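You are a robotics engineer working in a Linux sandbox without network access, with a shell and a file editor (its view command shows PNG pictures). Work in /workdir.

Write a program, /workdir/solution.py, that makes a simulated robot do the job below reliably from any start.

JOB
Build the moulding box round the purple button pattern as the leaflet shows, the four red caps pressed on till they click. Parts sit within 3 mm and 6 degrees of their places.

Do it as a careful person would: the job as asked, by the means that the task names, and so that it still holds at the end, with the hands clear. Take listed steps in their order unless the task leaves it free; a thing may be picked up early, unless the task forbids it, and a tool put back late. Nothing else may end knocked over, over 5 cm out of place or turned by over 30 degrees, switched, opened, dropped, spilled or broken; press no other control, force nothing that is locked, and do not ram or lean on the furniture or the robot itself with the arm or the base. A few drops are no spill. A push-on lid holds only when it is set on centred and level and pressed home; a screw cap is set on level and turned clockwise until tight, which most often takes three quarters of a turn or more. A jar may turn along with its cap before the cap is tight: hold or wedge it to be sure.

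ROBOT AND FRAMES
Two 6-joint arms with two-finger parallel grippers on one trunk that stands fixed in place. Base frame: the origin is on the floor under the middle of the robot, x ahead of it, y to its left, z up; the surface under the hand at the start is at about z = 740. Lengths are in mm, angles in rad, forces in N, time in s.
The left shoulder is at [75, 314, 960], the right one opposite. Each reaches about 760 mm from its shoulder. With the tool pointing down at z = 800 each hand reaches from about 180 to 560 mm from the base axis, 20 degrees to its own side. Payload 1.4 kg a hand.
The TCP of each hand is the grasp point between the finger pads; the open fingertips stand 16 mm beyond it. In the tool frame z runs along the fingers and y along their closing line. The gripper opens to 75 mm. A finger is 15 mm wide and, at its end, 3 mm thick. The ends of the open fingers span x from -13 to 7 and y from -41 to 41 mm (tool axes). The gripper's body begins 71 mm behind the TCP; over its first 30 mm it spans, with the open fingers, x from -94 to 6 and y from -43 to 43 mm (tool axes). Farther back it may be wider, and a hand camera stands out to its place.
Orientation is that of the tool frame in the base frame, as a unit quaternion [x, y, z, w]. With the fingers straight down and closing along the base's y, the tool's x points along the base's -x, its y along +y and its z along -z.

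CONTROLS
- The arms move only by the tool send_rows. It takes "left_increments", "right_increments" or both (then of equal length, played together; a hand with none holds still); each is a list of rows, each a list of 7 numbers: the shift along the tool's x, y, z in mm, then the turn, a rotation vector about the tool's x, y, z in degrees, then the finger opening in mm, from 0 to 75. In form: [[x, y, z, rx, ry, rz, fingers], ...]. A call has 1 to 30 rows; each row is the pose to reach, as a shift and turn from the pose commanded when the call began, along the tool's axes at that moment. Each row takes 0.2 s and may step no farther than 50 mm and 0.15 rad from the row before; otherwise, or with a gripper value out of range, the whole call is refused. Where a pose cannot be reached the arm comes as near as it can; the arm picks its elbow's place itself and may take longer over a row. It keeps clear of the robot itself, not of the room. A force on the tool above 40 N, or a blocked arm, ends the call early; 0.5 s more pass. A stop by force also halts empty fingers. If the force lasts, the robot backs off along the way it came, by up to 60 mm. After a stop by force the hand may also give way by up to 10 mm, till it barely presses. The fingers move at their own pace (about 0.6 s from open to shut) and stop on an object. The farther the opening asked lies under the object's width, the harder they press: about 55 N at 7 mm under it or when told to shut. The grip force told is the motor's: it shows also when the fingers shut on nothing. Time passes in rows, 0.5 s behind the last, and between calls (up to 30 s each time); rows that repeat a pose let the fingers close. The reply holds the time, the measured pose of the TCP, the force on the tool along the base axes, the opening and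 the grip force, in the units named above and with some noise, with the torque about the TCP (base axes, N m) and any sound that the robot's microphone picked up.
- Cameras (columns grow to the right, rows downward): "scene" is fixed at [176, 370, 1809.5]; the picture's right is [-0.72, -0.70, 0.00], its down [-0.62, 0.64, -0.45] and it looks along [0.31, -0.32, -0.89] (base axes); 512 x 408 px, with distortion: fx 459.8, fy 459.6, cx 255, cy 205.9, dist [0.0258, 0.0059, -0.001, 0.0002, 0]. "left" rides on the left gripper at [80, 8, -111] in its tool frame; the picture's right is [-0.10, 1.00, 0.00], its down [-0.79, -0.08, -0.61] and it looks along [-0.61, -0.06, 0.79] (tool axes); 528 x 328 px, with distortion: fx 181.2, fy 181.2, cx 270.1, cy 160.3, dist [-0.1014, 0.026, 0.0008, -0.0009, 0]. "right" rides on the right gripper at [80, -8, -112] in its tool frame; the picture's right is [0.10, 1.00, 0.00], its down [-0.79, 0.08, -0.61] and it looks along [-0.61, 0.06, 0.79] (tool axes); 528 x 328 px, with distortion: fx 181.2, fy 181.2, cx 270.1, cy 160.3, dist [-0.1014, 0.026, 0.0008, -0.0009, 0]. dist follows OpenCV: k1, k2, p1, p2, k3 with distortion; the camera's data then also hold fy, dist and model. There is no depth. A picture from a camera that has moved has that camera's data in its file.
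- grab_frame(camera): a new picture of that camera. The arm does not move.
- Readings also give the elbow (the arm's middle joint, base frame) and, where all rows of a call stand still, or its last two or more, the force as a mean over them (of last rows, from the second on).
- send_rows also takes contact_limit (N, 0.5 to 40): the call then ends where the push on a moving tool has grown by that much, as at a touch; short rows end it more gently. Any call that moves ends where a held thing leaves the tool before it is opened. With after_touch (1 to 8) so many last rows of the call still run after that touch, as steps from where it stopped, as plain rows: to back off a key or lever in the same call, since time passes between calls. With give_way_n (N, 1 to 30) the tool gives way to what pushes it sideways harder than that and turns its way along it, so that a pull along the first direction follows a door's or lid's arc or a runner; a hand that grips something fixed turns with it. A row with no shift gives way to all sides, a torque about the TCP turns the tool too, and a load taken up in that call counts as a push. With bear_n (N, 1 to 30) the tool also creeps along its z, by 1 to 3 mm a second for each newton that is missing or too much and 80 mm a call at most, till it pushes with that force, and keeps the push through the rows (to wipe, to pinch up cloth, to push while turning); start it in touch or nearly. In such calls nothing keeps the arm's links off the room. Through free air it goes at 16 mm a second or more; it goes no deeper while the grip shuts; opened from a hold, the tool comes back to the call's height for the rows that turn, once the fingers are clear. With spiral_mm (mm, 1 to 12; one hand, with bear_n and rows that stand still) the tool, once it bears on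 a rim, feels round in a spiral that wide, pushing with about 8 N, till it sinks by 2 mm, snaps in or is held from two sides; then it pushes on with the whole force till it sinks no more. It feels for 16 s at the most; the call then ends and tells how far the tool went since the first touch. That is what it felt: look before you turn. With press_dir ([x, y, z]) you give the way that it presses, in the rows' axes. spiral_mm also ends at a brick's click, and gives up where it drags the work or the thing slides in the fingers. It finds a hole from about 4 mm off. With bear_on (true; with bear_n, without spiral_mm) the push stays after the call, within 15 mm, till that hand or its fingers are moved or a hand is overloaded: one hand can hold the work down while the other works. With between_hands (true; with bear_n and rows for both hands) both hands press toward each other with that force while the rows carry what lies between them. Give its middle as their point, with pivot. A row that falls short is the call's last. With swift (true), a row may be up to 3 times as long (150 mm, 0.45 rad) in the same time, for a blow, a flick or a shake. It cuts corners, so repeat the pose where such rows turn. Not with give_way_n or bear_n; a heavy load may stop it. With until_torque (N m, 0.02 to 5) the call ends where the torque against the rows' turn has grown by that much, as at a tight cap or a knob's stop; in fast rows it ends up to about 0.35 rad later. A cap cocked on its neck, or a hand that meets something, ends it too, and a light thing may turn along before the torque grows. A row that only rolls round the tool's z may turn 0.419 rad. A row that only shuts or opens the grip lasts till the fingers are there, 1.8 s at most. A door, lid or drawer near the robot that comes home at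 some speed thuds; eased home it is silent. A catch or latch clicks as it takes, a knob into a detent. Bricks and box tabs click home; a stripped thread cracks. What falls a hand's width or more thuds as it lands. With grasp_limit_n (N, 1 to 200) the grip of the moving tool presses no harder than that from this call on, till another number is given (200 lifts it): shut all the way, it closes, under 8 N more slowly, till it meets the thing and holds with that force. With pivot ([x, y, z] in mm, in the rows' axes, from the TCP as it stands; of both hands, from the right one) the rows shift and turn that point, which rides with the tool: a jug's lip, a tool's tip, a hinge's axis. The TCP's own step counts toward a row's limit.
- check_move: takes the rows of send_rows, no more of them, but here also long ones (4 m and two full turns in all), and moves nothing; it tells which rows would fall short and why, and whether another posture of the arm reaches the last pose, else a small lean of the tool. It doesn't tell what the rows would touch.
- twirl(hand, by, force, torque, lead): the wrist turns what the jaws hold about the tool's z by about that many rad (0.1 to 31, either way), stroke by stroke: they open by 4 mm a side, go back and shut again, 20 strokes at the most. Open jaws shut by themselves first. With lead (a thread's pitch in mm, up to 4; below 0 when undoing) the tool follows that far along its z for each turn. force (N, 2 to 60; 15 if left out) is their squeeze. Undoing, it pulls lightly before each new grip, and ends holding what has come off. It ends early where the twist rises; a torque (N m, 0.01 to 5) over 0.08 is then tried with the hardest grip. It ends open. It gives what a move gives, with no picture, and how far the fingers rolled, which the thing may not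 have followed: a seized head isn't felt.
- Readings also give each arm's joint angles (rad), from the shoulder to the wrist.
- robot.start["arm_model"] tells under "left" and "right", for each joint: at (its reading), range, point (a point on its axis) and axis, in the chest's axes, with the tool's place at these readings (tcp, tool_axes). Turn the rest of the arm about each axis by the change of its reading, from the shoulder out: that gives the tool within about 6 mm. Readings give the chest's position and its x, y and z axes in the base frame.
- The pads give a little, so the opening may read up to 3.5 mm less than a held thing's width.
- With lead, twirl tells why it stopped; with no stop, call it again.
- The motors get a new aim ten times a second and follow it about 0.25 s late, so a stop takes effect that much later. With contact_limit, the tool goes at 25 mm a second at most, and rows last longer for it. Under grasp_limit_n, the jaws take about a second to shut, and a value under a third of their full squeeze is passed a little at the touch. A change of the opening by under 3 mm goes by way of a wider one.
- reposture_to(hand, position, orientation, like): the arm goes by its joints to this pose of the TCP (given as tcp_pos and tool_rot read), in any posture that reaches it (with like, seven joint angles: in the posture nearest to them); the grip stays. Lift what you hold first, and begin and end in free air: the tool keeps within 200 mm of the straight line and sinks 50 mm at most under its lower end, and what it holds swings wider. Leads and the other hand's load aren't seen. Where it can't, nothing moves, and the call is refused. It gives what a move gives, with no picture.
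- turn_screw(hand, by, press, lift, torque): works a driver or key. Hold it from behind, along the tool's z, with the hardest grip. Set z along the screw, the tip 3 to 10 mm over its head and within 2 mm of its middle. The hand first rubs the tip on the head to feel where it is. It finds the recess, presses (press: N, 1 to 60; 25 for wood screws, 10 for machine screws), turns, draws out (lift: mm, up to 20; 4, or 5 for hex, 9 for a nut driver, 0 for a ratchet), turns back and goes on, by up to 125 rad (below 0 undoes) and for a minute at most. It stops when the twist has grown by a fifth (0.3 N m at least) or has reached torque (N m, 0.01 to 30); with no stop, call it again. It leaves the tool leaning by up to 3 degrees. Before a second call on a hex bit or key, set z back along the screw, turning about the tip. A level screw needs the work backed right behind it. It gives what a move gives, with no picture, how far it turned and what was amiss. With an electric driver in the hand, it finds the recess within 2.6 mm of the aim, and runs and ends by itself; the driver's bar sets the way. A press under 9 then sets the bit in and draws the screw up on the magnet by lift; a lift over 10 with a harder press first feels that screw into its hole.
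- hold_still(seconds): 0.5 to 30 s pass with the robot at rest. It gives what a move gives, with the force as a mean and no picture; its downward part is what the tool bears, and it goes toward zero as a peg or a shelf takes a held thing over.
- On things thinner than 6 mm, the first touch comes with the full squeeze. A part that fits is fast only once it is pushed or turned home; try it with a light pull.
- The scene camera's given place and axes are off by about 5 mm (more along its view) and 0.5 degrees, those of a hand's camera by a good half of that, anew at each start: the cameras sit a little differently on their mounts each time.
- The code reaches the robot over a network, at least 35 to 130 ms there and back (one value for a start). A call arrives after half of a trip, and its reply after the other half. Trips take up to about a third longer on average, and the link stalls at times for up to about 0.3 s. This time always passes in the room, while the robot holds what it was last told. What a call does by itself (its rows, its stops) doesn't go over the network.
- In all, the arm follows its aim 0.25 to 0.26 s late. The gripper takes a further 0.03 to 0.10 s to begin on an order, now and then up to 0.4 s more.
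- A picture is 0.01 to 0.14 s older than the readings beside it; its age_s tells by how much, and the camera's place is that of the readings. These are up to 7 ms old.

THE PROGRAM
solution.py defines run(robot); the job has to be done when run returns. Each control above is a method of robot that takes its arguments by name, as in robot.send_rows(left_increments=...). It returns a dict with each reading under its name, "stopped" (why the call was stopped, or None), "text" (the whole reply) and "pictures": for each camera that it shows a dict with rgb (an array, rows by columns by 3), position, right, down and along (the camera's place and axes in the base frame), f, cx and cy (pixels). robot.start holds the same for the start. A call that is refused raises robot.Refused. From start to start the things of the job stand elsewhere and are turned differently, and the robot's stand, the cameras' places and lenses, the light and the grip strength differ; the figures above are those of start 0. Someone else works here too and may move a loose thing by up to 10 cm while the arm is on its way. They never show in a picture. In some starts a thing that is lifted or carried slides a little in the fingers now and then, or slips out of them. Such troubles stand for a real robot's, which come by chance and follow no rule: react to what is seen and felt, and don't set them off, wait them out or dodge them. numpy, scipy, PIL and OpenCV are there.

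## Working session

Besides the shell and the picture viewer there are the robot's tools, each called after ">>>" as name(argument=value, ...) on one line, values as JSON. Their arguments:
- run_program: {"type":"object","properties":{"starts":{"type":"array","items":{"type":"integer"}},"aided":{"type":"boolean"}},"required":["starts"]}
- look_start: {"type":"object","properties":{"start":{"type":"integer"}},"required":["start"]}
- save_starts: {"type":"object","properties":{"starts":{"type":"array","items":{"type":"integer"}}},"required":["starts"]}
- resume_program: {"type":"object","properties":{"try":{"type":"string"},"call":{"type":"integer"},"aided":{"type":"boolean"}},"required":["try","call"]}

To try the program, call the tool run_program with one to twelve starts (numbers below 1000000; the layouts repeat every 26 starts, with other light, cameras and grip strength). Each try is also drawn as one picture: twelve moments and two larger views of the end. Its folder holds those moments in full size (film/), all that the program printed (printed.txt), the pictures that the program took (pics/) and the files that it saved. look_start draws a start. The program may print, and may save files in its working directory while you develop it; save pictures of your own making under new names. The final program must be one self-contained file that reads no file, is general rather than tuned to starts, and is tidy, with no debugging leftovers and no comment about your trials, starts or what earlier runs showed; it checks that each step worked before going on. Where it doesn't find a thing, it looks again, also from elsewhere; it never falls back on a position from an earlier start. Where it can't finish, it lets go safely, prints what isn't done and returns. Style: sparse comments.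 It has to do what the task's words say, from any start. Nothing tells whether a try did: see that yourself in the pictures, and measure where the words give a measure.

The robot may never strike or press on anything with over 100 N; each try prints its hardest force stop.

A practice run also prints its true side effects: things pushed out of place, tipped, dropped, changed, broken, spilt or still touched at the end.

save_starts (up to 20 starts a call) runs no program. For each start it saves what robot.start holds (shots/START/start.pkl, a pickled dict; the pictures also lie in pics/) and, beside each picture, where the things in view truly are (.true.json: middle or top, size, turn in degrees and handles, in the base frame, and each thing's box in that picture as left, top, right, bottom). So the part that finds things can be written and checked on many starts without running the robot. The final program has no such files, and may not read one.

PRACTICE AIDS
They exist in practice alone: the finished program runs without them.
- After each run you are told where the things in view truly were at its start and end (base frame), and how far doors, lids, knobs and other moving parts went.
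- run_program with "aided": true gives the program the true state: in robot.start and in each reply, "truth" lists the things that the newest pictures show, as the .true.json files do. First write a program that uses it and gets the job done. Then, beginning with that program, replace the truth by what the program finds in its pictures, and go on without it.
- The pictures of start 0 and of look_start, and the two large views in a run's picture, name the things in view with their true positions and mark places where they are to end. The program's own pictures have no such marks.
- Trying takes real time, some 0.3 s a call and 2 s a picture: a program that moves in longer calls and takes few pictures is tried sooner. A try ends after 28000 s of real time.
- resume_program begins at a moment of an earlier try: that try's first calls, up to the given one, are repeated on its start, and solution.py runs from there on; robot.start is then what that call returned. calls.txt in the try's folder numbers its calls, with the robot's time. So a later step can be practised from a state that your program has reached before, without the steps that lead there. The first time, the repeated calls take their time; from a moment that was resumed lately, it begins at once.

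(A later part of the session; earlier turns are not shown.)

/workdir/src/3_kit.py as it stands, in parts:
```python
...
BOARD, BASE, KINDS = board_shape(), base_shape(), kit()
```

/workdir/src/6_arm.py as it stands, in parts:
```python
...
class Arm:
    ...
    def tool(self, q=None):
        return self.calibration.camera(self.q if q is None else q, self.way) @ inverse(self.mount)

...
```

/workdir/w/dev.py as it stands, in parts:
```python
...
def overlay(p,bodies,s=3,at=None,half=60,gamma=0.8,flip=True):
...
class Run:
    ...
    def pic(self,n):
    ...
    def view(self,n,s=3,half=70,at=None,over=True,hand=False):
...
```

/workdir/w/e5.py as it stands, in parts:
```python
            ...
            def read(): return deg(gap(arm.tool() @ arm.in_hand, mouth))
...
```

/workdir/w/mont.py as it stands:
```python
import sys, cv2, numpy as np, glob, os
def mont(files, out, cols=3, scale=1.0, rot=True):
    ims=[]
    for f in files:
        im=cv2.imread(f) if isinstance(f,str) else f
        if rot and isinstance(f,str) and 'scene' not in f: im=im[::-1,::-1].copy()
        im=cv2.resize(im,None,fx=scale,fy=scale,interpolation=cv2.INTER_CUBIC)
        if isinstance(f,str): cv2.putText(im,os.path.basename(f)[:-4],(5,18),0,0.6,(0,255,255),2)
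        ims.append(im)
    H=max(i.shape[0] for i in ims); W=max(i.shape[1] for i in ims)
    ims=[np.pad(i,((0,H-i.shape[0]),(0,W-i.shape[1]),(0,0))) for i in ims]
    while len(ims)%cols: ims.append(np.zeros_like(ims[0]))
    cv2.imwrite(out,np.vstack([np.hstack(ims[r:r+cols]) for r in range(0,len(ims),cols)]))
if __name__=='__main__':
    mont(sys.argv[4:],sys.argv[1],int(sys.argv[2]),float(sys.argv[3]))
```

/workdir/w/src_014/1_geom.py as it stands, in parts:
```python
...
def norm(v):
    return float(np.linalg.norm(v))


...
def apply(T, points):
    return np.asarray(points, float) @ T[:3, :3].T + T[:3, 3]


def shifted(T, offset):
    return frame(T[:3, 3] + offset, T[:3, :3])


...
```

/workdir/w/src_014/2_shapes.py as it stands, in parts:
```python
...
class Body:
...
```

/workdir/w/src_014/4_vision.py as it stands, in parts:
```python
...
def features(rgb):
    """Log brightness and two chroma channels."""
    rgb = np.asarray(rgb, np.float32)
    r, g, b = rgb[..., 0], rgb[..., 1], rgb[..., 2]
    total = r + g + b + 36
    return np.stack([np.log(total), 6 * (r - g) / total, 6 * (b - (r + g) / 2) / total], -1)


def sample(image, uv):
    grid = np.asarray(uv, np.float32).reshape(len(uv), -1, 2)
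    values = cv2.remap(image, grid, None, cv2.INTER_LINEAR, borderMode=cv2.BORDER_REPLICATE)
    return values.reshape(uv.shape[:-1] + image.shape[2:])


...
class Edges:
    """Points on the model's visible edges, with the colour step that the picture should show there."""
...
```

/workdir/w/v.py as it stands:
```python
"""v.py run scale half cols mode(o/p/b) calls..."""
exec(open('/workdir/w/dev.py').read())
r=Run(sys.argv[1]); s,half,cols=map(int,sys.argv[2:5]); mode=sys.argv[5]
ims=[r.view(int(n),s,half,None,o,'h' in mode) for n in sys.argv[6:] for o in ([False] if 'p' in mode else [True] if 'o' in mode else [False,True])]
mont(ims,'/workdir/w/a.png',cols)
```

```bash
cd /workdir; cat w/dev.py; ls runs/017_start13 | head -30; cat runs/017_start13/printed.txt | tail -20
```

```text
import pickle, sys, time, glob, json, os
sys.path.insert(0,'/workdir/w')
for f in sorted(glob.glob('/workdir/src/[1-9x]*_*.py')):
    if '/ex' not in f: exec(compile(open(f).read(),f,'exec'))
np.set_printoptions(precision=2,suppress=True,linewidth=200)
def shots(run):
    L=pickle.load(open(f'/workdir/runs/{run}/log.pkl','rb')); out=[]
    K={h:Kinematics(L[0]['arm_model'][h],L[0]['chest position']) for h in SIDES}
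    mount={h:inverse(K[h].pose(K[h].joints_of(L[0],h)))@Picture(L[0]['pictures'][h]).read for h in SIDES}
    for r in L:
        if 'time_s' in r: last=r
        for c,d in r['pictures'].items():
            p=Picture(d); p.cam=c; p.reply=last; p.tag=r['tag']; p.truth=r.get('truth'); p.data=d
            if c!='scene': p.width=last[c+'_width']; p.mount=mount[c]; p.kin=K[c]; p.q=K[c].joints_of(last,c); p.qc=r.get('qc',{}).get(c)
            out.append(p)
    return out
def overlay(p,bodies,s=3,at=None,half=60,gamma=0.8,flip=True):
    E=Edges(p,bodies,2); off,ok=E.find(p,2)
    im=cv2.resize((255*(np.clip(p.raw,0,255)/255)**gamma).astype(np.uint8)[:,:,::-1],None,fx=s,fy=s,interpolation=cv2.INTER_CUBIC)
    for i,(u,t) in enumerate(zip(E.uv,E.tangent)):
        c=(0,255,0) if ok[i] and abs(off[i])<0.7 else (0,0,255)
        a,b=((u+0.5+k*0.5*t)*s-0.5 for k in (-1,1))
        cv2.line(im,tuple(int(v*16) for v in a),tuple(int(v*16) for v in b),c,1,cv2.LINE_AA,4)
    if at is not None: im=cv2.getRectSubPix(im,(2*half*s,2*half*s),tuple(float(round(v)) for v in p.pixels(np.array(at,float))*s))
    return im[::-1,::-1].copy() if flip and p.size[0]>520 else im
from mont import mont
LAY=pickle.load(open('/workdir/w/layouts.pkl','rb'))
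def origin_of(th): return np.array(min([t['centre'] for t in th if 'notched' in t['name']]))-[30,245,24]
def kind_of(name):
    n=name.split()
    return KINDS.get(n[-1]) or (KINDS[n[0]+' wall'] if n[-1]=='wall' else None)
def true_parts(i):
    th=LAY[i%26]; b=origin_of(th); out=[]
    for t in th:
        k=kind_of(t['name'])
        if k is None: continue
        c=np.array(t['centre'])-b; R=turn(Z,t['yaw']+(90 if k.name=='bridge' else 0)); h=k.shape.corners[:,2].max()/2
        if t['tilt']>50: R=turn(Z,40*i)@turn(X,90)
        elif t['tilt']>10: R=turn(X if abs(c[1])>360 else -Y,t['tilt'])
        p=Part(k,frame(c,R)@frame((0,0,-h))); p.tilt=t['tilt']; out.append(p)
    return b,out
class Run:
    def __init__(self,name):
        self.log,self.kept=pickle.load(open(f'/workdir/runs/{name}/log.pkl','rb')); self.name=name
        self.first=0
        for f in glob.glob(f'/workdir/runs/{name}/first_*'): self.first=int(f.split('_')[-1])
    def pic(self,n):
        k=self.kept.get(n); r=self.log[n-self.first][2]; d=list(r['pictures'].values())[0]
        if k is None: return Picture(d)
        p=Picture(d,k['balance'] if k['balance'] is not None else (1,1,1)); p.pose=k['pose']; p.k=k; p.truth=r.get('truth')
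        if k['side']:
            p.tool=k.get('true_tool',k['tool']); p.robot=[Body(hand_shape(round(2*k['opening'])),p.tool)]
            p.held=k['held'] and Body(KINDS[k['held'][0]].shape,p.tool@k['held'][1],True)
        else: p.held=None
        p.parts=[Body(KINDS[n].shape,T,True) for n,T,s in k['parts'] if T is not None]
        p.names=[n for n,T,s in k['parts'] if T is not None]
        return p
    def view(self,n,s=3,half=70,at=None,over=True,hand=False):
        p=self.pic(n)
        if n not in self.kept: return cv2.resize(np.uint8(p.raw)[:,:,::-1],None,fx=s,fy=s)
        B=[Body(BOARD,marked=True),Body(BASE,marked=True)]+p.parts+[Body(b.shape,b.pose,hand) for b in p.robot]+([p.held] if p.held else [])
        if at is None and half: at=apply(p.tool,[0,0,22])
        if over: im=overlay(p,B,s,at,half)
        else:
            im=cv2.resize((255*(np.clip(p.raw,0,255)/255)**0.8).astype(np.uint8)[:,:,::-1],None,fx=s,fy=s,interpolation=cv2.INTER_CUBIC)
            if at is not None: im=cv2.getRectSubPix(im,(2*half*s,2*half*s),tuple(float(round(v)) for v in p.pixels(np.array(at,float))*s))
            im=im[::-1,::-1].copy() if p.size[0]>520 else im
        cv2.putText(im,str(n),(4,16),0,0.6,(0,255,255),2); return im
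calls.txt
film
film.png
log.pkl
pics
printed.txt
solution.py
trace.txt
cpu 93 calls 683
```

```bash
cd /workdir; python3 w/v.py 017_start13 4 60 3 b 40 44 53; cp w/a.png w/b.png; python3 w/v.py 017_start13 4 60 3 p 40 42 44 53 59 64
```

```text
(no output)
```

View /workdir/w/b.png

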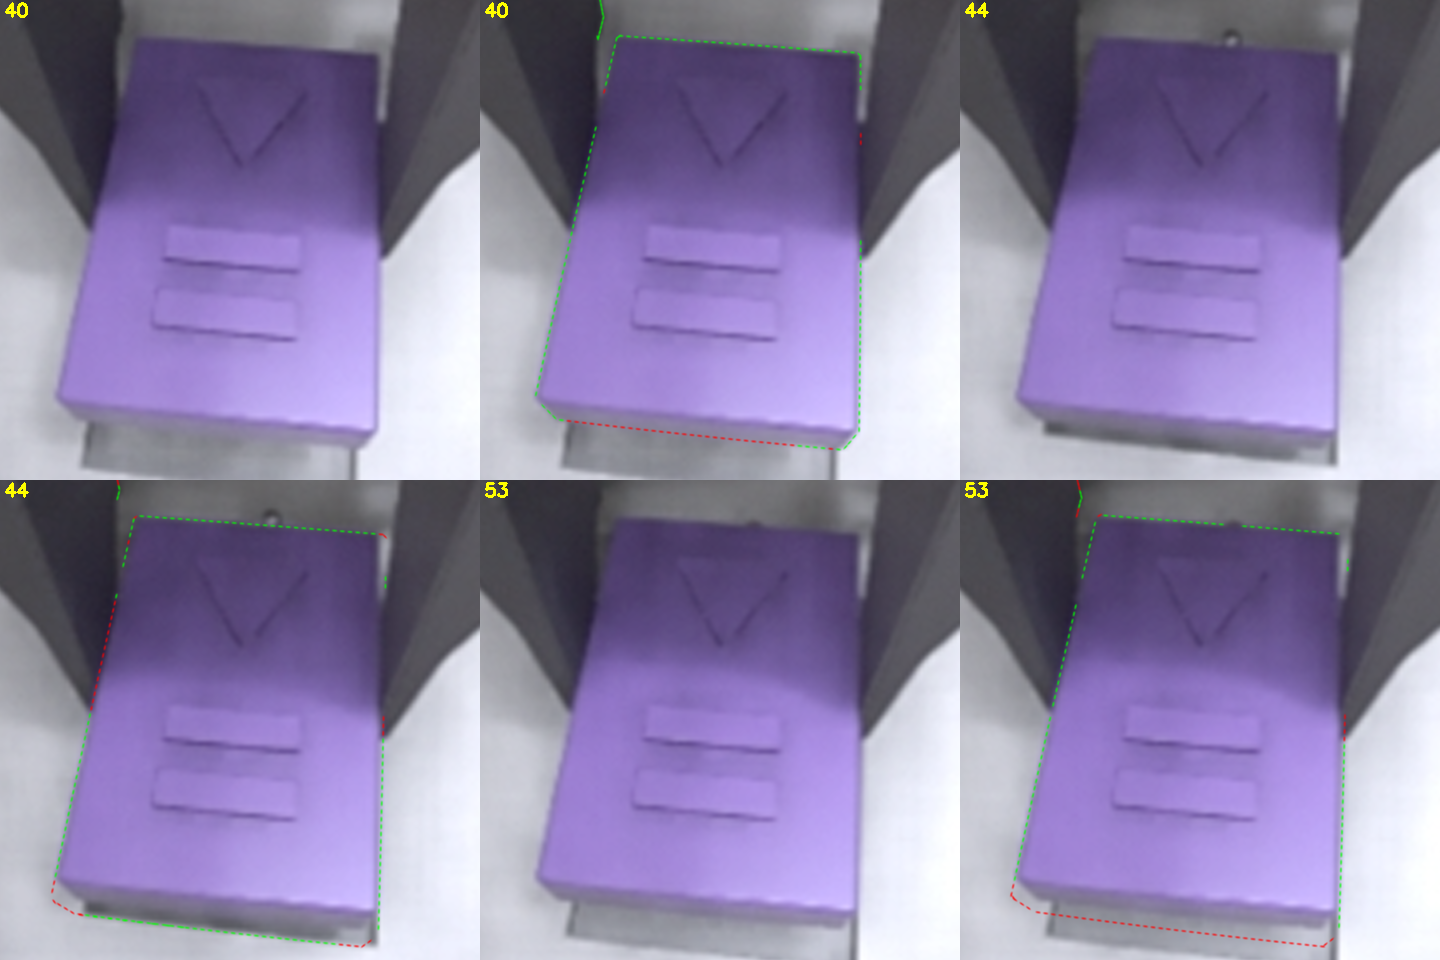

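```bash
cd /workdir; grep -vE "kick|settle" runs/017_start10/trace.txt | grep -vE "\] look" | sed -n '8,70p' | cut -c1-200
```

```text
[25 56s] found cap [-208.95   31.86    3.04] 21.14
[25 56s] found bridge [ 116.45 -346.73   12.01] 0.00
[25 56s] FETCH cone left 0.41 [-115.54  -46.02   10.01] lean 0.00 opening 34 rise 25.10
[28 86s] locate cone 0.96 69 [-0.44 -0.25 -0.2  -0.4  -0.03  2.6 ]
[28 86s]   again 0.97 69 [-0.03 -0.08 -0.01 -0.03 -0.01  0.21] [-116.02  -46.35   10.  ] 0.03
[30 88s] locate cone 0.98 130 [ 0.01  0.2  -0.42 -0.2  -0.42  0.15]
[30 88s]   again 0.97 147 [-0.03 -0.19 -0.04  0.01 -0.08  0.37] [-116.04  -46.34    9.97] 0.09
[33 92s] shut 0.48 14.70 16
[34 92s] gauge 0.70 0.83 54 [ 0.02  0.16 -0.06  0.21  0.02 -0.  ] sd [0.16 0.36 0.55 0.53 0.39 0.4 ]
[36 94s] gauge 0.70 0.91 54 [-0.08  0.49  0.02  0.36  0.04  0.01] sd [0.16 0.37 0.55 0.54 0.38 0.4 ]
[36 94s] GOAL cone [-0. 54. 20.] lean 0.66 ray [   9.08   81.81 -135.24] q [0.16 0.88 1.33 0.92 1.57 1.73]
[38 100s] gauge 0.70 0.67 52 [-0.09  0.35  0.29  0.03  0.04  0.  ] sd [0.15 0.4  0.55 0.57 0.39 0.4 ]
[38 100s] gauge 4 0.76 54 [-0.15 -0.76  1.81  1.94  0.04  0.  ] sd [0.18 1.21 1.75 1.83 0.39 0.4 ]
[38 100s] SLID
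[40 102s] gauge 0.70 0.74 53 [-0.08 -0.03 -0.02  0.07  0.06 -0.  ] sd [0.15 0.38 0.56 0.56 0.39 0.4 ]
[40 102s] gauge 4 0.74 54 [-0.13 -0.13  0.2   0.92  0.07  0.  ] sd [0.18 1.08 1.75 1.51 0.39 0.4 ]
[40 102s] gauge 10 0.73 52 [-0.11 -0.17  0.27  0.8   0.07  0.  ] sd [0.19 1.26 2.05 1.66 0.39 0.4 ]
[40 102s] ALIGN [ 2.83 -1.01 -0.29 -1.17 -0.78  0.04]
[43 104s] gauge 0.70 0.71 51 [-0.1  -0.07  0.02 -0.    0.05 -0.01] sd [0.16 0.39 0.57 0.57 0.39 0.4 ]
[43 104s] gauge 4 0.65 52 [-0.1  -0.54  0.71 -0.35  0.05 -0.01] sd [0.18 1.12 1.77 1.72 0.39 0.4 ]
[43 104s] gauge 10 0.61 54 [-0.14 -0.93  1.32 -0.14  0.   -0.01] sd [0.19 1.47 2.18 2.08 0.39 0.4 ]
[43 104s] ALIGN [ 0.55  0.32 -0.13 -0.03 -0.27  0.04]
[47 108s] gauge 0.70 0.68 53 [-0.14 -0.11 -0.02 -0.02  0.08 -0.01] sd [0.16 0.39 0.57 0.56 0.39 0.4 ]
[47 108s] gauge 4 0.64 53 [-0.14 -1.    1.24 -0.67  0.03 -0.02] sd [0.19 1.16 1.78 1.75 0.39 0.4 ]
[47 108s] gauge 10 0.35 62 [-0.09 -6.06  4.24  4.16 -0.05  0.07] sd [0.24 1.56 2.74 1.95 0.39 0.4 ]
[47 108s] ALIGN [-0.55  0.17 -0.06 -0.03 -0.07  0.  ]
[49 109s] gauge 0.70 0.63 52 [-0.14 -0.09 -0.03 -0.    0.04 -0.01] sd [0.16 0.39 0.57 0.57 0.39 0.4 ]
[49 109s] gauge 4 0.63 52 [-0.18 -1.31  1.37 -1.88  0.02 -0.04] sd [0.19 1.15 1.77 1.81 0.39 0.4 ]
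[49 109s] SLID
[49 109s] gauge 10 0.06 51 [-0.01  0.97  3.96 10.54 -0.09  0.17] sd [0.31 4.28 7.75 6.58 0.4  0.41]
[49 109s] ALIGN [ 0.11  1.53 -1.42  1.77 -0.22  0.08]
[53 113s] gauge 0.70 0.71 56 [-0.09  0.02  0.03 -0.02  0.06 -0.01] sd [0.15 0.39 0.56 0.57 0.39 0.4 ]
[53 113s] gauge 4 0.71 59 [-0.13 -0.1   0.01 -0.79  0.07 -0.03] sd [0.18 1.05 1.64 1.6  0.39 0.4 ]
[53 113s] gauge 10 0.65 43 [ 0.09  1.46 -3.31 -8.21  0.12 -0.16] sd [0.28 1.92 3.16 4.45 0.4  0.41]
[53 113s] ALIGN [-0.39 -0.08 -1.14  2.06 -0.1   0.34]
[59 123s] gauge 0.70 0.84 55 [-0.   -0.06  0.04  0.02  0.01 -0.  ] sd [0.15 0.36 0.56 0.53 0.38 0.4 ]
[59 123s] TRIAL 15 aimed [ 1.02 -0.1  -0.34] first [ 1.89 -0.27] z [2.95 2.87 2.42 1.78] seen [ 2.44 -1.1   3.37 -1.58 -0.31 -0.8 ] False
[62 127s] gauge 0.70 0.73 55 [-0.01  0.03  0.07  0.07 -0.   -0.  ] sd [0.16 0.4  0.56 0.56 0.39 0.4 ]
[62 127s] gauge 4 0.72 57 [-0.01 -1.08  2.08  2.38 -0.01 -0.  ] sd [0.17 1.12 1.75 1.64 0.39 0.4 ]
[62 127s] SLID
[62 127s] gauge 10 0.58 50 [-0.04 -0.9   2.09  3.55 -0.03 -0.  ] sd [0.18 1.38 2.15 1.94 0.39 0.4 ]
[62 127s] ALIGN [ 3.55 -1.   -2.93 -2.13 -1.28 -0.19]
[65 130s] gauge 0.70 0.78 60 [-0.01  0.01 -0.02 -0.19 -0.07 -0.01] sd [0.14 0.37 0.56 0.53 0.38 0.4 ]
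[65 130s] ALIGN [-0.49 -0.37  0.84 -0.43 -0.54 -0.32]
[67 131s] gauge 0.70 0.82 60 [-0.02  0.07 -0.07 -0.12 -0.04 -0.01] sd [0.15 0.36 0.56 0.53 0.38 0.4 ]
[67 131s] ALIGN [-0.31 -0.44  1.15 -0.45 -0.56 -0.04]
[73 141s] gauge 0.70 0.83 64 [-0.07 -0.11 -0.01 -0.34 -0.07 -0.01] sd [0.14 0.36 0.57 0.54 0.38 0.4 ]
[73 141s] TRIAL 7 aimed [ 0.58 -0.05  0.04] first [ 1.85 -0.26] z [3.72 4.04 3.5  2.78] seen [ 2.39 -1.84  5.34 -0.39  0.22 -0.3 ] False
[76 144s] gauge 0.70 0.87 60 [-0.09  0.11 -0.12 -0.12 -0.01 -0.01] sd [0.14 0.35 0.56 0.52 0.38 0.4 ]
[76 144s] ALIGN [ 2.89  0.45  0.09 -0.04 -1.01  0.11]
[83 151s] gauge 0.70 0.75 60 [-0.03  0.15 -0.09 -0.09 -0.05 -0.01] sd [0.15 0.35 0.56 0.52 0.38 0.4 ]
[83 151s] gauge 4 0.85 53 [ 0.    0.64 -1.26 -1.3   0.04 -0.03] sd [0.18 0.93 1.65 1.3  0.38 0.4 ]
[83 151s] ALIGN [-1.22 -0.58  1.2   0.95 -0.04  0.57]
[87 154s] gauge 0.70 0.78 58 [-0.09  0.2  -0.17 -0.06 -0.05 -0.02] sd [0.15 0.36 0.56 0.54 0.38 0.4 ]
[87 154s] ALIGN [ 0.14  0.47 -0.04 -0.13 -0.2   0.93]
[89 155s] gauge 0.70 0.81 62 [-0.07  0.18 -0.15 -0.1  -0.05 -0.02] sd [0.15 0.35 0.56 0.53 0.38 0.4 ]
[89 155s] ALIGN [-0.    0.26 -0.05 -0.14 -0.16  0.89]
[95 165s] gauge 0.70 0.86 63 [-0.02 -0.01 -0.03 -0.33 -0.07 -0.01] sd [0.14 0.35 0.57 0.53 0.38 0.4 ]
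[95 165s] TRIAL 15 aimed [-0.53 -0.3  -0.89] first [ 1.03 -0.54] z [4.66 4.5  4.25 3.38] seen [ 1.66 -1.95  5.34 -0.74 -0.36 -1.39] False
[98 168s] gauge 0.70 0.85 59 [-0.1   0.06 -0.1  -0.16 -0.03 -0.01] sd [0.15 0.37 0.57 0.54 0.38 0.4 ]
[98 168s] ALIGN [ 4.4  -1.36  1.75  0.19 -1.16 -0.22]
[103 173s] gauge 0.70 0.80 64 [-0.07  0.03 -0.04 -0.29 -0.06 -0.01] sd [0.14 0.35 0.57 0.52 0.38 0.4 ]
[103 173s] ALIGN [-0.25  0.16  1.31  0.75 -0.17 -0.3 ]
```

```bash
cd /workdir; grep -vE "kick|settle" runs/017_start3/trace.txt | grep -vE "\] look" | sed -n '8,90p' | cut -c1-200
```

```text
[24 57s] found cap [ 106.81 -250.44    7.01] 0.00
[24 57s] found bridge [-129.41 -363.38    9.6 ] 2.68
[24 57s] FETCH cap left 2.50 [-127.67 -136.01    7.01] lean 36.00 opening 46 rise 21.85
[27 92s] locate cap 1.00 52 [-0.04 -0.86 -0.46  0.42  0.25  2.12]
[27 92s]   again 1.00 88 [-0.45  0.85 -0.05  0.01  0.    0.28] [-128.16 -136.02    6.96] 0.01
[30 95s] locate cap 1.00 179 [ 0.08 -0.01  0.06 -0.56 -0.67  0.71]
[30 95s]   again 0.99 179 [-0.03  0.09  0.03 -0.09 -0.09  1.21] [-128.11 -135.94    7.04] 0.12
[33 98s] shut 0.79 26.70 28
[34 98s] gauge 0.70 0.87 71 [-0.11  0.06  0.32 -0.5  -0.23  0.  ] sd [0.33 0.48 0.26 0.46 0.42 0.4 ]
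[36 101s] gauge 0.70 0.96 71 [-0.07 -0.04  0.13 -0.03  0.05  0.  ] sd [0.29 0.47 0.25 0.45 0.41 0.4 ]
[36 101s] GOAL cap [52. 68. 68.] lean 36.11 ray [122.6  -58.95 -63.16] q [0.57 0.93 1.12 0.44 1.69 0.16]
[38 107s] gauge 0.70 0.61 72 [-0.08 -0.03  0.04 -0.02  0.04  0.  ] sd [0.52 0.27 0.33 0.42 0.56 0.4 ]
[38 107s] gauge 4 0.61 72 [-0.3   0.07  0.14  0.07  0.28  0.  ] sd [1.26 0.59 0.8  0.84 1.95 0.4 ]
[38 107s] gauge 10 0.62 71 [-0.34  0.08  0.16  0.1   0.35  0.  ] sd [1.35 0.63 0.86 0.89 2.08 0.4 ]
[40 109s] gauge 0.70 0.59 71 [-0.04 -0.02  0.12 -0.01  0.11  0.  ] sd [0.54 0.28 0.33 0.42 0.56 0.4 ]
[40 109s] gauge 4 0.61 71 [-0.09 -0.01 -0.04  0.65  1.78  0.  ] sd [1.52 0.7  1.04 1.05 2.49 0.4 ]
[40 109s] SLID
[40 109s] gauge 10 0.70 67 [ 1.89 -0.8  -4.87  7.89 20.28  0.03] sd [1.57 0.72 0.75 0.52 0.97 0.4 ]
[40 109s] SLID
[40 109s] ALIGN [  2.12  -1.86   4.46  -7.95 -20.2   -0.23]
[49 122s] gauge 0.70 0.59 73 [ 0.14 -0.04 -0.34 -0.07 -0.1   0.  ] sd [0.62 0.23 0.17 0.39 0.58 0.4 ]
[49 122s] gauge 4 0.37 92 [ 2.08 -0.41  4.67  2.93 13.    0.01] sd [2.08 0.54 0.34 0.64 2.35 0.4 ]
[49 122s] gauge 10 0.67 98 [ 4.96 -1.16  2.95  5.69 24.97 -0.03] sd [1.79 0.5  0.18 0.42 1.1  0.4 ]
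[49 122s] SLID
[49 122s] ALIGN [  3.54  -0.55  -0.01  -9.26 -28.93  -8.86]
[58 134s] gauge 0.70 0.00 0 [0. 0. 0. 0. 0. 0.] sd [0.7  0.25 0.7  0.4  0.6  0.4 ]
[58 134s] gauge 4 0.00 0 [0. 0. 0. 0. 0. 0.] sd [4.   0.28 4.   0.43 6.   0.41]
[58 134s] gauge 10 0.00 0 [0. 0. 0. 0. 0. 0.] sd [10.    0.4  10.    0.57 14.99  0.46]
[58 134s] ALIGN [ -0.06  -0.11  -2.63  -0.36  -3.44 -23.13]
[67 146s] gauge 0.70 0.00 0 [0. 0. 0. 0. 0. 0.] sd [0.7  0.25 0.7  0.4  0.6  0.4 ]
[67 146s] gauge 4 0.00 0 [0. 0. 0. 0. 0. 0.] sd [4.   0.27 4.   0.42 6.   0.4 ]
[67 146s] gauge 10 0.00 0 [0. 0. 0. 0. 0. 0.] sd [10.    0.35 10.    0.53 15.    0.41]
[67 146s] ALIGN [ -0.13  -0.62  -4.38  -0.85  -2.7  -22.94]
[76 158s] gauge 0.70 0.00 0 [0. 0. 0. 0. 0. 0.] sd [0.7  0.25 0.7  0.4  0.6  0.4 ]
[76 158s] gauge 4 0.00 0 [0. 0. 0. 0. 0. 0.] sd [4.   0.26 4.   0.42 6.   0.4 ]
[76 158s] gauge 10 0.00 0 [0. 0. 0. 0. 0. 0.] sd [10.    0.33 10.    0.51 15.    0.41]
[76 158s] ALIGN [  0.15  -0.28  -4.99  -0.92  -2.46 -22.81]
[82 169s] gauge 0.70 0.00 0 [0. 0. 0. 0. 0. 0.] sd [0.7  0.25 0.7  0.4  0.6  0.4 ]
[82 169s] gauge 4 0.00 0 [0. 0. 0. 0. 0. 0.] sd [4.   0.26 4.   0.42 6.   0.4 ]
[82 169s] gauge 10 0.00 0 [0. 0. 0. 0. 0. 0.] sd [10.    0.32 10.    0.5  15.    0.4 ]
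[82 169s] TRIAL 38 aimed [ 1.91  1.51 22.81] first [3.22 0.01] z [10.34 10.8   9.49  6.86] seen [ 2.   -8.02 10.98  0.61  1.8  20.49] False
[85 173s] gauge 0.70 0.62 89 [-0.01 -0.04 -0.03  0.13 -0.05 -0.02] sd [0.51 0.26 0.28 0.4  0.51 0.4 ]
[85 173s] gauge 4 0.30 70 [  1.79  -0.67 -10.91  -1.72  -4.29  -0.02] sd [1.68 0.75 0.89 1.28 2.97 0.4 ]
[85 173s] gauge 10 0.62 64 [  3.42  -1.36  -4.47 -10.29 -25.91  -0.11] sd [1.83 0.79 1.05 1.67 4.1  0.4 ]
[85 173s] SLID
[85 173s] ALIGN [-4.33  1.35  5.54  9.58 25.    0.1 ]
[94 185s] gauge 0.70 0.42 67 [-0.05  0.02  0.16 -0.05 -0.06 -0.  ] sd [0.62 0.35 0.17 0.43 0.56 0.4 ]
[94 185s] gauge 4 0.97 72 [ -8.24   3.99   0.9   -8.42 -17.37   0.18] sd [1.18 0.64 0.21 0.57 0.96 0.39]
[94 185s] SLID
[94 185s] ALIGN [ 6.36 -2.63 -2.71  9.2  20.01  3.95]
[103 198s] gauge 0.70 0.62 72 [-0.01  0.01  0.03  0.02  0.02  0.  ] sd [0.52 0.32 0.28 0.43 0.54 0.4 ]
[103 198s] gauge 4 0.62 72 [-0.12  0.07  0.06  0.13  0.22 -0.  ] sd [1.19 0.7  0.6  0.88 1.64 0.4 ]
[103 198s] gauge 10 0.62 65 [-0.6   0.36  0.27  0.23  0.42 -0.01] sd [1.62 0.93 0.87 1.12 2.12 0.4 ]
[103 198s] ALIGN [ 3.17 -1.03  3.8   2.23  3.14  5.14]
[111 207s] gauge 0.70 0.62 72 [0.01 0.03 0.02 0.02 0.02 0.  ] sd [0.51 0.32 0.29 0.43 0.54 0.4 ]
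[111 207s] gauge 4 0.62 72 [-0.03  0.06  0.03  0.11  0.2  -0.  ] sd [1.15 0.68 0.63 0.89 1.64 0.4 ]
[111 207s] gauge 10 0.68 71 [ 2.27 -1.16 -5.28 10.02 19.68 -0.12] sd [1.52 0.86 0.67 0.52 0.79 0.4 ]
[111 207s] SLID
[111 207s] ALIGN [ -0.52  -0.26   8.06  -7.66 -17.61   5.39]
[120 220s] gauge 0.70 0.52 73 [ 0.26 -0.12 -0.26 -0.   -0.07  0.  ] sd [0.57 0.33 0.17 0.43 0.56 0.4 ]
[120 220s] gauge 4 0.37 89 [ 2.52 -1.11  5.37  4.84 10.1   0.01] sd [1.88 0.95 0.37 1.23 2.52 0.4 ]
[120 220s] gauge 10 0.94 71 [ -4.86   2.29   2.63  -9.53 -20.3   -0.04] sd [1.16 0.63 0.24 0.57 0.97 0.39]
[120 220s] SLID
[120 220s] ALIGN [-0.27 -2.08 -2.56  6.78 16.43  3.47]
[134 242s] gauge 0.70 0.60 72 [ 0.   -0.02  0.09  0.03  0.05  0.  ] sd [0.53 0.33 0.29 0.44 0.55 0.4 ]
[134 242s] gauge 4 0.61 72 [ 0.08 -0.06 -0.02  0.38  0.74 -0.01] sd [1.25 0.74 0.7  1.   1.88 0.4 ]
[134 242s] gauge 10 0.57 65 [ 3.65 -1.94 -3.27  4.83  9.55 -0.1 ] sd [1.93 1.08 1.1  1.46 2.77 0.4 ]
[134 242s] TRIAL 45 aimed [-0.95  3.02 -4.91] first [-1.02  3.05] z [-0.19 -0.51 -1.34 -2.47] seen [ 0.61  1.88  0.58 -1.99 -3.14 -5.44] False
[137 247s] gauge 0.70 0.60 72 [-0.01  0.   -0.03 -0.    0.06  0.  ] sd [0.53 0.28 0.34 0.42 0.56 0.4 ]
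[137 247s] gauge 4 0.61 71 [ 0.29 -0.13 -0.42  0.68  1.78  0.  ] sd [1.53 0.71 1.08 1.09 2.59 0.4 ]
[137 247s] SLID
[137 247s] gauge 10 0.62 66 [ 0.52 -0.23 -0.6   1.19  3.04  0.  ] sd [1.88 0.85 1.32 1.15 2.72 0.4 ]
[137 247s] SLID
[137 247s] ALIGN [ 0.54 -4.69  6.4  -1.16 -2.99  0.08]
[144 255s] gauge 0.70 0.60 72 [-0.02 -0.01 -0.01 -0.01 -0.03 -0.  ] sd [0.54 0.27 0.32 0.42 0.56 0.4 ]
[144 255s] gauge 4 0.59 70 [-0.29  0.11  0.24 -0.41 -1.02  0.  ] sd [1.6  0.72 1.02 1.07 2.57 0.4 ]
[144 255s] gauge 10 0.65 103 [ 2.12 -0.87 -5.58  8.66 21.89 -0.12] sd [1.17 0.56 0.57 0.41 0.6  0.39]
[144 255s] SLID
[144 255s] ALIGN [  2.29   1.07   5.6   -9.   -23.3   -0.01]
[153 267s] gauge 0.70 0.47 74 [-0.01  0.02 -0.22  0.01 -0.1   0.  ] sd [0.63 0.23 0.17 0.4  0.59 0.4 ]
[153 267s] gauge 4 0.69 103 [ 2.4  -0.48  4.37  4.26 19.45 -0.18] sd [1.72 0.45 0.1  0.43 1.15 0.4 ]
[153 267s] SLID
[153 267s] gauge 10 0.96 72 [ -6.06   1.32   2.36  -5.51 -25.78   0.13] sd [1.29 0.36 0.18 0.44 1.06 0.39]
```

```bash
cd /workdir; python3 - <<'E'
exec(open('/workdir/w/dev.py').read())
ims=[]
r=Run('017_start10')
for n in (34,36,38,43): ims+= [r.view(n,8,22,apply(r.pic(n).tool,[0,0,12]),o) for o in (False,True)]
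r=Run('017_start3')
for n in (34,36,38,40): ims+= [r.view(n,6,29,apply(r.pic(n).tool,[0,0,12]),o) for o in (False,True)]
ims=[cv2.resize(i,(352,352)) for i in ims]
mont(ims,'/workdir/w/a.png',4)
E
```

```text
(no output)
```

View /workdir/w/a.png

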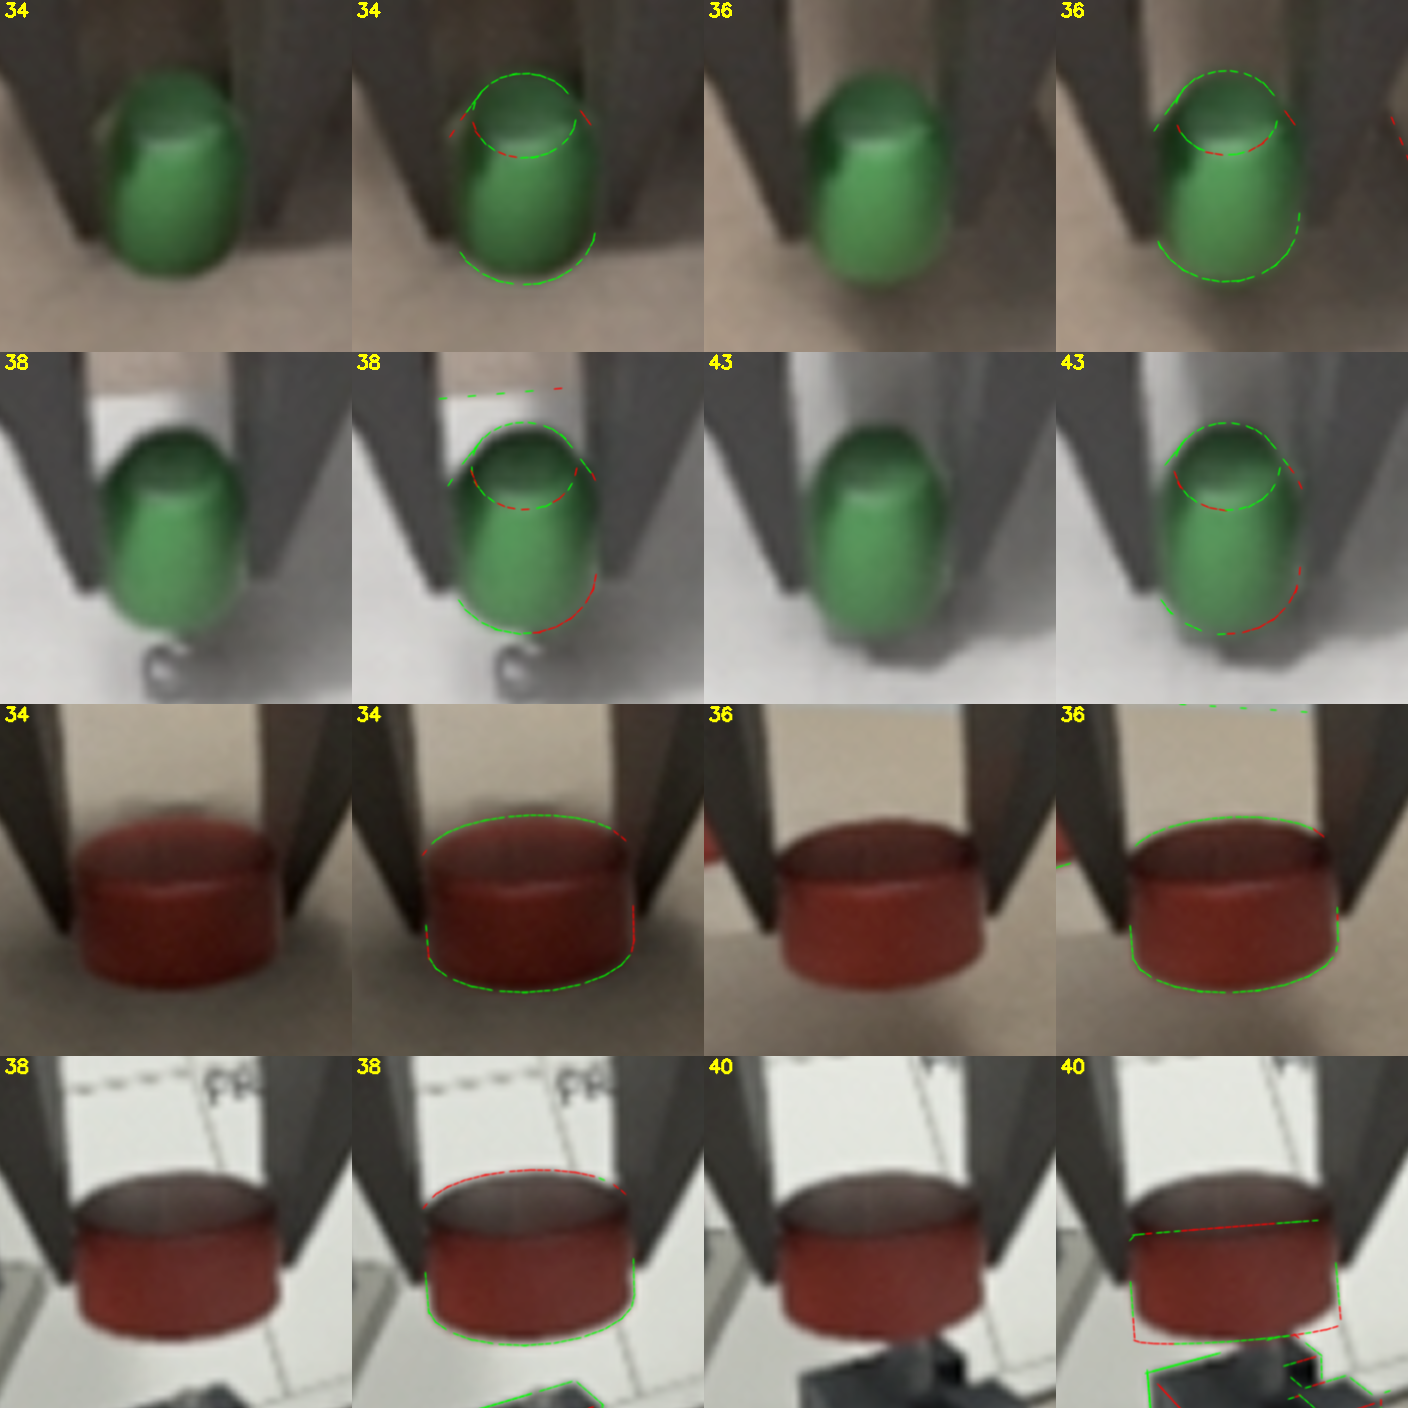

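```bash
cd /workdir; ls runs; cat > w/g1.py <<'E'
exec(open('/workdir/w/dev.py').read())
def present(self, picture):
    line = self.uv[:, None] + self.normal[:, None] * np.arange(-2.5, 2.6, 0.5)[:, None]
    look = features(sum(sample(picture.rgb, line + t * self.tangent[:, None]) for t in (-0.7, 0, 0.7)) / 3)
    rise = np.linalg.norm(look[:, 4:] - look[:, :-4], axis=2)
    return rise[:, 1:-1].max(1) > np.maximum(rise[:, [0, -1]].max(1), 0.12)
def episodes(r):
    eps=[]; last=None
    for n in sorted(r.kept):
        h=r.kept[n]['held']
        if r.kept[n]['side'] is None: continue
        if h and last!=h[0]: eps.append([])
        if h: eps[-1].append(n)
        last=h and h[0]
    return eps
if __name__=='__main__':
  for name in sys.argv[1:]:
    r=Run(name)
    for ep in episodes(r):
        if len(ep)<3: continue
        kind,anchor=r.kept[ep[1]]['held']; S=[];S2=[]
        for n in ep[:40]:
            p=r.pic(n); still=[Body(BOARD),Body(BASE)]+[Body(b.shape,b.pose) for b in p.parts]+p.robot
            E=Edges(p,[Body(KINDS[kind].shape,p.tool@anchor,True)]+still,2)
            S.append(present(E,p).mean() if len(E.uv) else 0)
            if len(S2)<3:
                E=Edges(p,[Body(KINDS[kind].shape,p.tool@shifted(anchor,[0,0,3]),True)]+still,2); S2.append(present(E,p).mean())
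        print(name,kind,ep[0],' '.join('%2d'%min(99,100*s) for s in S),'| 3mm:',' '.join('%2d'%(100*s) for s in S2))
E
python3 w/g1.py $(ls runs | grep -E "^01[4-7]")
```

```text
003_start3
004_start0
005_start0
005_start11
005_start3
006_start0
007_start0
008_start1
008_start7
009_start0
010_start0
011_start0
012_start0
013_start11
013_start2
014_start10
014_start11
014_start2
014_start20
015_start10
015_start11
015_start13
015_start14
015_start16
015_start17
015_start2
015_start20
015_start21
015_start3
015_start5
015_start9
016_start11
017_start10
017_start11
017_start13
017_start14
017_start16
017_start17
017_start2
017_start20
017_start21
017_start3
017_start5
017_start9
014_start10 pattern 34 98 96 99 98 99 98 97 98 | 3mm: 18 17 51
014_start10 cone 73 90 94 90 88 90 90 85 88 | 3mm: 20 16 23
014_start10 cone 126 91 94 94 89 90 84 91 87 87 85 78 85 90 85 89 85 90 87 85 85 90 89 88 87 91 83 90 84 91 91 91 90 85 91 89 | 3mm: 52 40 49
014_start11 pattern 33 99 99 99 96 96 80 87 87 87 | 3mm: 34 48 62
014_start11 cone 72 76 87 73 70 64 69 67 70 70 70 75 72 80 73 74 74 68 80 77 76 78 73 70 80 77 80 73 71 70 75 76 78 75 79 71 68 | 3mm: 46 50 38
014_start2 pattern 36 99 98 99 99 99 | 3mm: 21 53 40
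014_start2 pattern 63 94 97 98 99 99 99 99 98 98 99 99 98 99 99 99 99 98 98 | 3mm: 34 49 33
014_start2 cone 141 88 94 84 83 85 89 89 86 83 87 85 86 83 84 87 87 85 87 88 | 3mm: 10 14 18
014_start2 cone 212 92 94 90 85 87 85 85 85 85 85 85 87 87 85 87 85 87 87 87 | 3mm: 22 15 18
014_start2 notched wall 292 75 81 72 70 83 85 84 85 81  0 | 3mm: 55 81 69
014_start2 notched wall 338 80 81 62 61 59 60 60 61 57 61 | 3mm: 36 65 56
014_start2 short wall 387 86 93 71 79 82 79 83 80 82 79 80 82 74 76 84 74 76 81 75 71 72 79 72 74 67 83 | 3mm: 78 83 61
014_start2 short wall 496 58 70 40 50 56 50 42 28 | 3mm: 44 62 31
014_start2 cap 528 91 97 83 82 81 82 82 72 82 | 3mm: 23 28 31
014_start2 cap 574 98 97 88 93 95 97 93 79 83 88 86 92 91 94 84 90 95 99 85 90 88 97 99 97 89 84 98 87 90 93 97 94 79 | 3mm: 23 28 35
014_start2 cap 784 98 98 85 99 94 64 82 87 84 83 | 3mm: 40 48 96
014_start2 cap 878 88 96 86 87 87 95 89 95 99 97 | 3mm: 30 18 48
014_start2 cap 973 61 85 85 89 82 85 84 84 88 86 84 84 82 86 81 86 88 80 85 89 86 86 88 88 89 89 86 89 90 90 88 86 84 89 89 92 | 3mm:  8 41 56
014_start2 cap 1280 95 77 94 92 85 86 85 89 97 80 95 92 94 95 92 94 94 89 97 92 94 90 92 92 97 91 94 92 89 92 94 96 | 3mm: 40 39 32
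014_start2 bridge 1504 75 69 14 17 11 19 17 21 18 | 3mm: 34 33 16
014_start2 pin 1568 82 84 78 78 80 83 81 80 80 72 | 3mm: 60 61 53
014_start20 pattern 34 99 99 63 66 68 66 64 65 66 65 63 66 64 64 62 61 62 63 65 62 66 66 | 3mm: 32 42 89
014_start20 cone 136 96 96 91 91 91 93 91 93 91 89 93 91 93 91 93 93 93 93 91 89 94 93 89 93 91 91 93 93 89 91 91 87 | 3mm: 19 17  9
014_start20 cone 277 88 94 71 87 67 90 86 | 3mm: 48 25 41
014_start20 notched wall 314 13 79 81 75 75 74 74 73 82 74 70 72 86 86 79 83 83 72 88  0 | 3mm:  7 47 75
014_start20 notched wall 400 98 94 86 89 84 90 90 | 3mm: 75 89 81
014_start20 short wall 434 81 83 72 56 68 74 84 72 81 80 87 71 84 71 71 74 68 82 86 67 84 86 80 69 75 71 76 78 73 86 78 67 71 75 | 3mm: 64 72 72
014_start20 short wall 640 93 92 95 97 92 92 93 93 86 90 | 3mm: 56 86 75
014_start20 cap 697 99 99 95 89 95 97 93 84 94 98 98 84 88 95 98 81 86 95 88 98 | 3mm: 92 25 54
014_start20 cap 789 91 90 94 87 91 94 83 86 97 94 97 94 93 86 87 97 89 94 86 89 86 86 90 91 89 89 89 94 90 89 93 89 89 91 89 87 99 85 91 90 | 3mm: 29 44 53
014_start20 cap 1122 99 99 59 60 92 65 82 76 71 91 75 73 62 63 66 60 89 83 91 87 84 73 69 83 90 87 89 72 67 67 67 69 73 63 66 66 77 89 92 66 | 3mm: 19 29 32
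014_start20 cap 1479 93 87 98 95 97 98 92 91 97 94 90 90 85 91 86 93 86 91 83 86 86 91 93 83 81 84 86 89 88 81 88 88 88 84 89 27 | 3mm: 40 46 24
015_start10 cone 34 92 93 95 91 93 95 90 92 92 95 95 89 90 96 95 90 91 93 95 88 91 96 96 91 89 96 96 | 3mm: 35 42 31
015_start13 pattern 33 93 89 90 97 80 99 96 92 85 73 68 58 53 60 64 54 81 91 66 70 70 98 84 72 73 64 62 | 3mm: 21 36 47
015_start14 short wall 35 93 95 86 83 76 79 72 77 79 47 49 63 50 87 67 69 68 57 53 59 46 47 60 47 50 37 | 3mm: 74 88 88
015_start16 short wall 32 76 74 85 95 93 60 81 79 79 61 56 74 75 73 64 77 76 50 58 60 67 76 69 74 72 52 | 3mm: 84 72 80
015_start17 notched wall 32 96 94 96 87 97 31 83 84 82 23 23 21 22 17 23 21 20 23 23 23 22 16 22 23 22 19 | 3mm: 75 45 53
015_start2 cone 32 90 95 88 87 85 90 91 87 85 89 91 86 85 84 85 84 82 87 85 85 82 86 90 81 85 87 | 3mm: 28 14 15
015_start20 cap 34 94 88 79 76 63 75 | 3mm: 93 29 57
015_start20 cap 138 95 98 99 99 99 86 88 95 96 88 | 3mm: 17 30 42
015_start20 cap 188 98 99 98 92 97 95 | 3mm: 24 26 40
015_start20 cap 274 95 94 93 97 94 93 90 96 93 99 99 98 98 96 | 3mm: 48 46 41
015_start21 notched wall 34 98 97 98 98 97 34 49 46 47 43 44 45 43 49 43 43 43 45 44 42 43 43 44 42 42 47 | 3mm: 75 61 56
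015_start3 cap 32 94 91 87 94 83 83 87 92 91 85 87 83 82 85 84 93 87 75 82 86 89 83 74 83 81 76 | 3mm: 39 20 18
015_start3 cap 111 95 89 89 87 87 99 93 84 86 99 93 87 89 99 87 89 87 97 98 80 82 99 97 86 80 89 | 3mm: 26 16 20
015_start3 cap 192 98 98 98 97 98 97 | 3mm: 28 32 48
015_start5 cap 36 92 96 98 98 97 91 98 98 95 94 95 91 93 84 67 68 67 76 66 62 50 67 47 48 47 59 | 3mm: 28 25 17
015_start5 cap 143 99 99 97 91 91 95 99 92 98 91 | 3mm: 28 31 24
015_start5 cap 180 91 91 98 97 94 86 | 3mm: 22 26 14
015_start5 cap 219 99 99 93 91 93 89 93 91 86 86 | 3mm: 33 29 23
015_start9 pattern 35 99 97 98 98 97 94 89 99 99 85 77 90 90 79 60 73 67 47 59 58 58 65 52 56 57 61 46 | 3mm: 56 38 36
017_start10 cone 34 92 96 87 92 92 92 92 92 92 83 92 92 92 91 92 92 92 92 92 92 92 92 92 92 91 92 91 91 92 92 92 92 92 92 91 91 89 90 88 92 | 3mm: 41 41 36
017_start11 cone 39 91 92 80 85 84 85 82 84 84 84 85 84 87 85 85 85 85 86 83 85 87 80 85 84 83 85 84 84 85 84 85 83 84 82 82 85 85 82 84 83 | 3mm: 23 27 23
017_start13 pattern 34 99 76 75 76 76 75 74 80 81 80 78 75 81 78 74 72 80 84 75 81 91 74 82 75 75 90 76 75 75 77 76 78 73 73 77 71 72 72 78 73 | 3mm: 27 36 46
017_start14 short wall 36 77 80 14 23 30 38 34 55 40 32 43 41 43 29 29 40 34 42 40 35 37 34 43 32 34 33 60 45 29 32 53 46 31 37 29 37 57 21 31 38 | 3mm: 59 76 54
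017_start16 short wall 32 76 72 86 83 85 96 89 92 90 96 66 65 72 87 86 97 98 97 94 75 88 91 90 85 79 61 75 81 71 78 77 57 71 70 74 76 64 50 70 63 | 3mm: 89 72 86
017_start17 notched wall 32 92 87 91 96 96 96 96 96 97 94 95 96 95 96 96 96 96 92 96 95 93 96 93 95 95 95 95 96 93 94 93 94 94 91 96 94 95 94 92 94 | 3mm: 87 61 57
017_start2 cone 32 91 94 88 89 87 87 88 86 86 85 82 84 86 88 88 88 88 87 84 86 86 89 88 88 88 88 88 89 86 89 89 88 87 86 84 86 88 87 89 88 | 3mm: 24 16 22
017_start20 cap 35 93 89 60 54 60 58 60 57 61 61 46 | 3mm: 100 10 57
017_start20 cap 88 95 80 96 95 96 95 98 98 75 | 3mm: 17 40 22
017_start20 cap 131 99 99 99 98 98 95 99 99 99 98 | 3mm: 16 32 23
017_start20 cap 180 89 85 82 88 88 92 85 88 91 83 92 86 88 87 | 3mm: 39 49 63
017_start21 notched wall 32 98 89 97 98 97 98 95 91 98 97 95 95 96 98 95 96 98 97 96 95 98 99 98 96 97 98 98 98 93 87 98 95 98 98 93 97 98 98 97 98 | 3mm: 71 61 47
017_start3 cap 34 90 97 95 95 94  0  0  0  0 95 98 90 94 92 83 91 95 94 90 98 76 | 3mm: 44 45 38
017_start3 cap 202 91 92 79 77 75 82 73 | 3mm: 22 25 36
017_start3 cap 238 97 99 94 97 99 97 99 93 98 97 | 3mm: 13 31 37
017_start5 cap 34 93 87 84 91 88 89 91 89 92 91 92 91 89 93 86 | 3mm: 31 23 18
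017_start5 cap 137 97 93 87 84 96 81 95 96 98  0  0  0  0  0  0  0  0  0  0  0  0 40  0  0  0  0  0 98 95 96 96 94 84 | 3mm: 55 42 42
017_start5 cap 425 99 98 87 83 98 98 99 95 91 87 99 93 83 99 95 95 91 86 | 3mm: 20 18 50
017_start9 pattern 34 92 95 95 95 96 95 88 95 92 94 90 95 96 97 95 95 90 95 95 95 90 94 93 94 86 95 90 90 89 91 94 95 95 95 86 94 94 96 94 86 | 3mm: 56 41 39
```

```bash
cd /workdir; cat > w/g2.py <<'E'
import sys; A=sys.argv[1:]; __name__='x'
exec(open('/workdir/w/g1.py').read())
ims=[]
for a in A:
    name,first,half=a.split(':'); r=Run(name); half=int(half)
    ep=[e for e in episodes(r) if e[0]==int(first)][0]; kind,anchor=r.kept[ep[1]]['held']
    for n in ep[:4]:
        p=r.pic(n); still=[Body(BOARD),Body(BASE)]+[Body(b.shape,b.pose) for b in p.parts]+p.robot
        s=max(1,round(180/half))
        im=overlay(p,[Body(KINDS[kind].shape,p.tool@anchor,True)]+still,s,apply(p.tool@anchor,KINDS[kind].middle),half); im=cv2.resize(im,(360,360)); cv2.putText(im,f'{name[-7:]} {n}',(4,16),0,0.6,(0,255,255),2); ims.append(im)
mont(ims,'/workdir/w/a.png',4)
E
python3 w/g2.py 014_start2:1504:90 017_start14:36:90 014_start20:34:60 017_start20:35:30
```

```text
(no output)
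```

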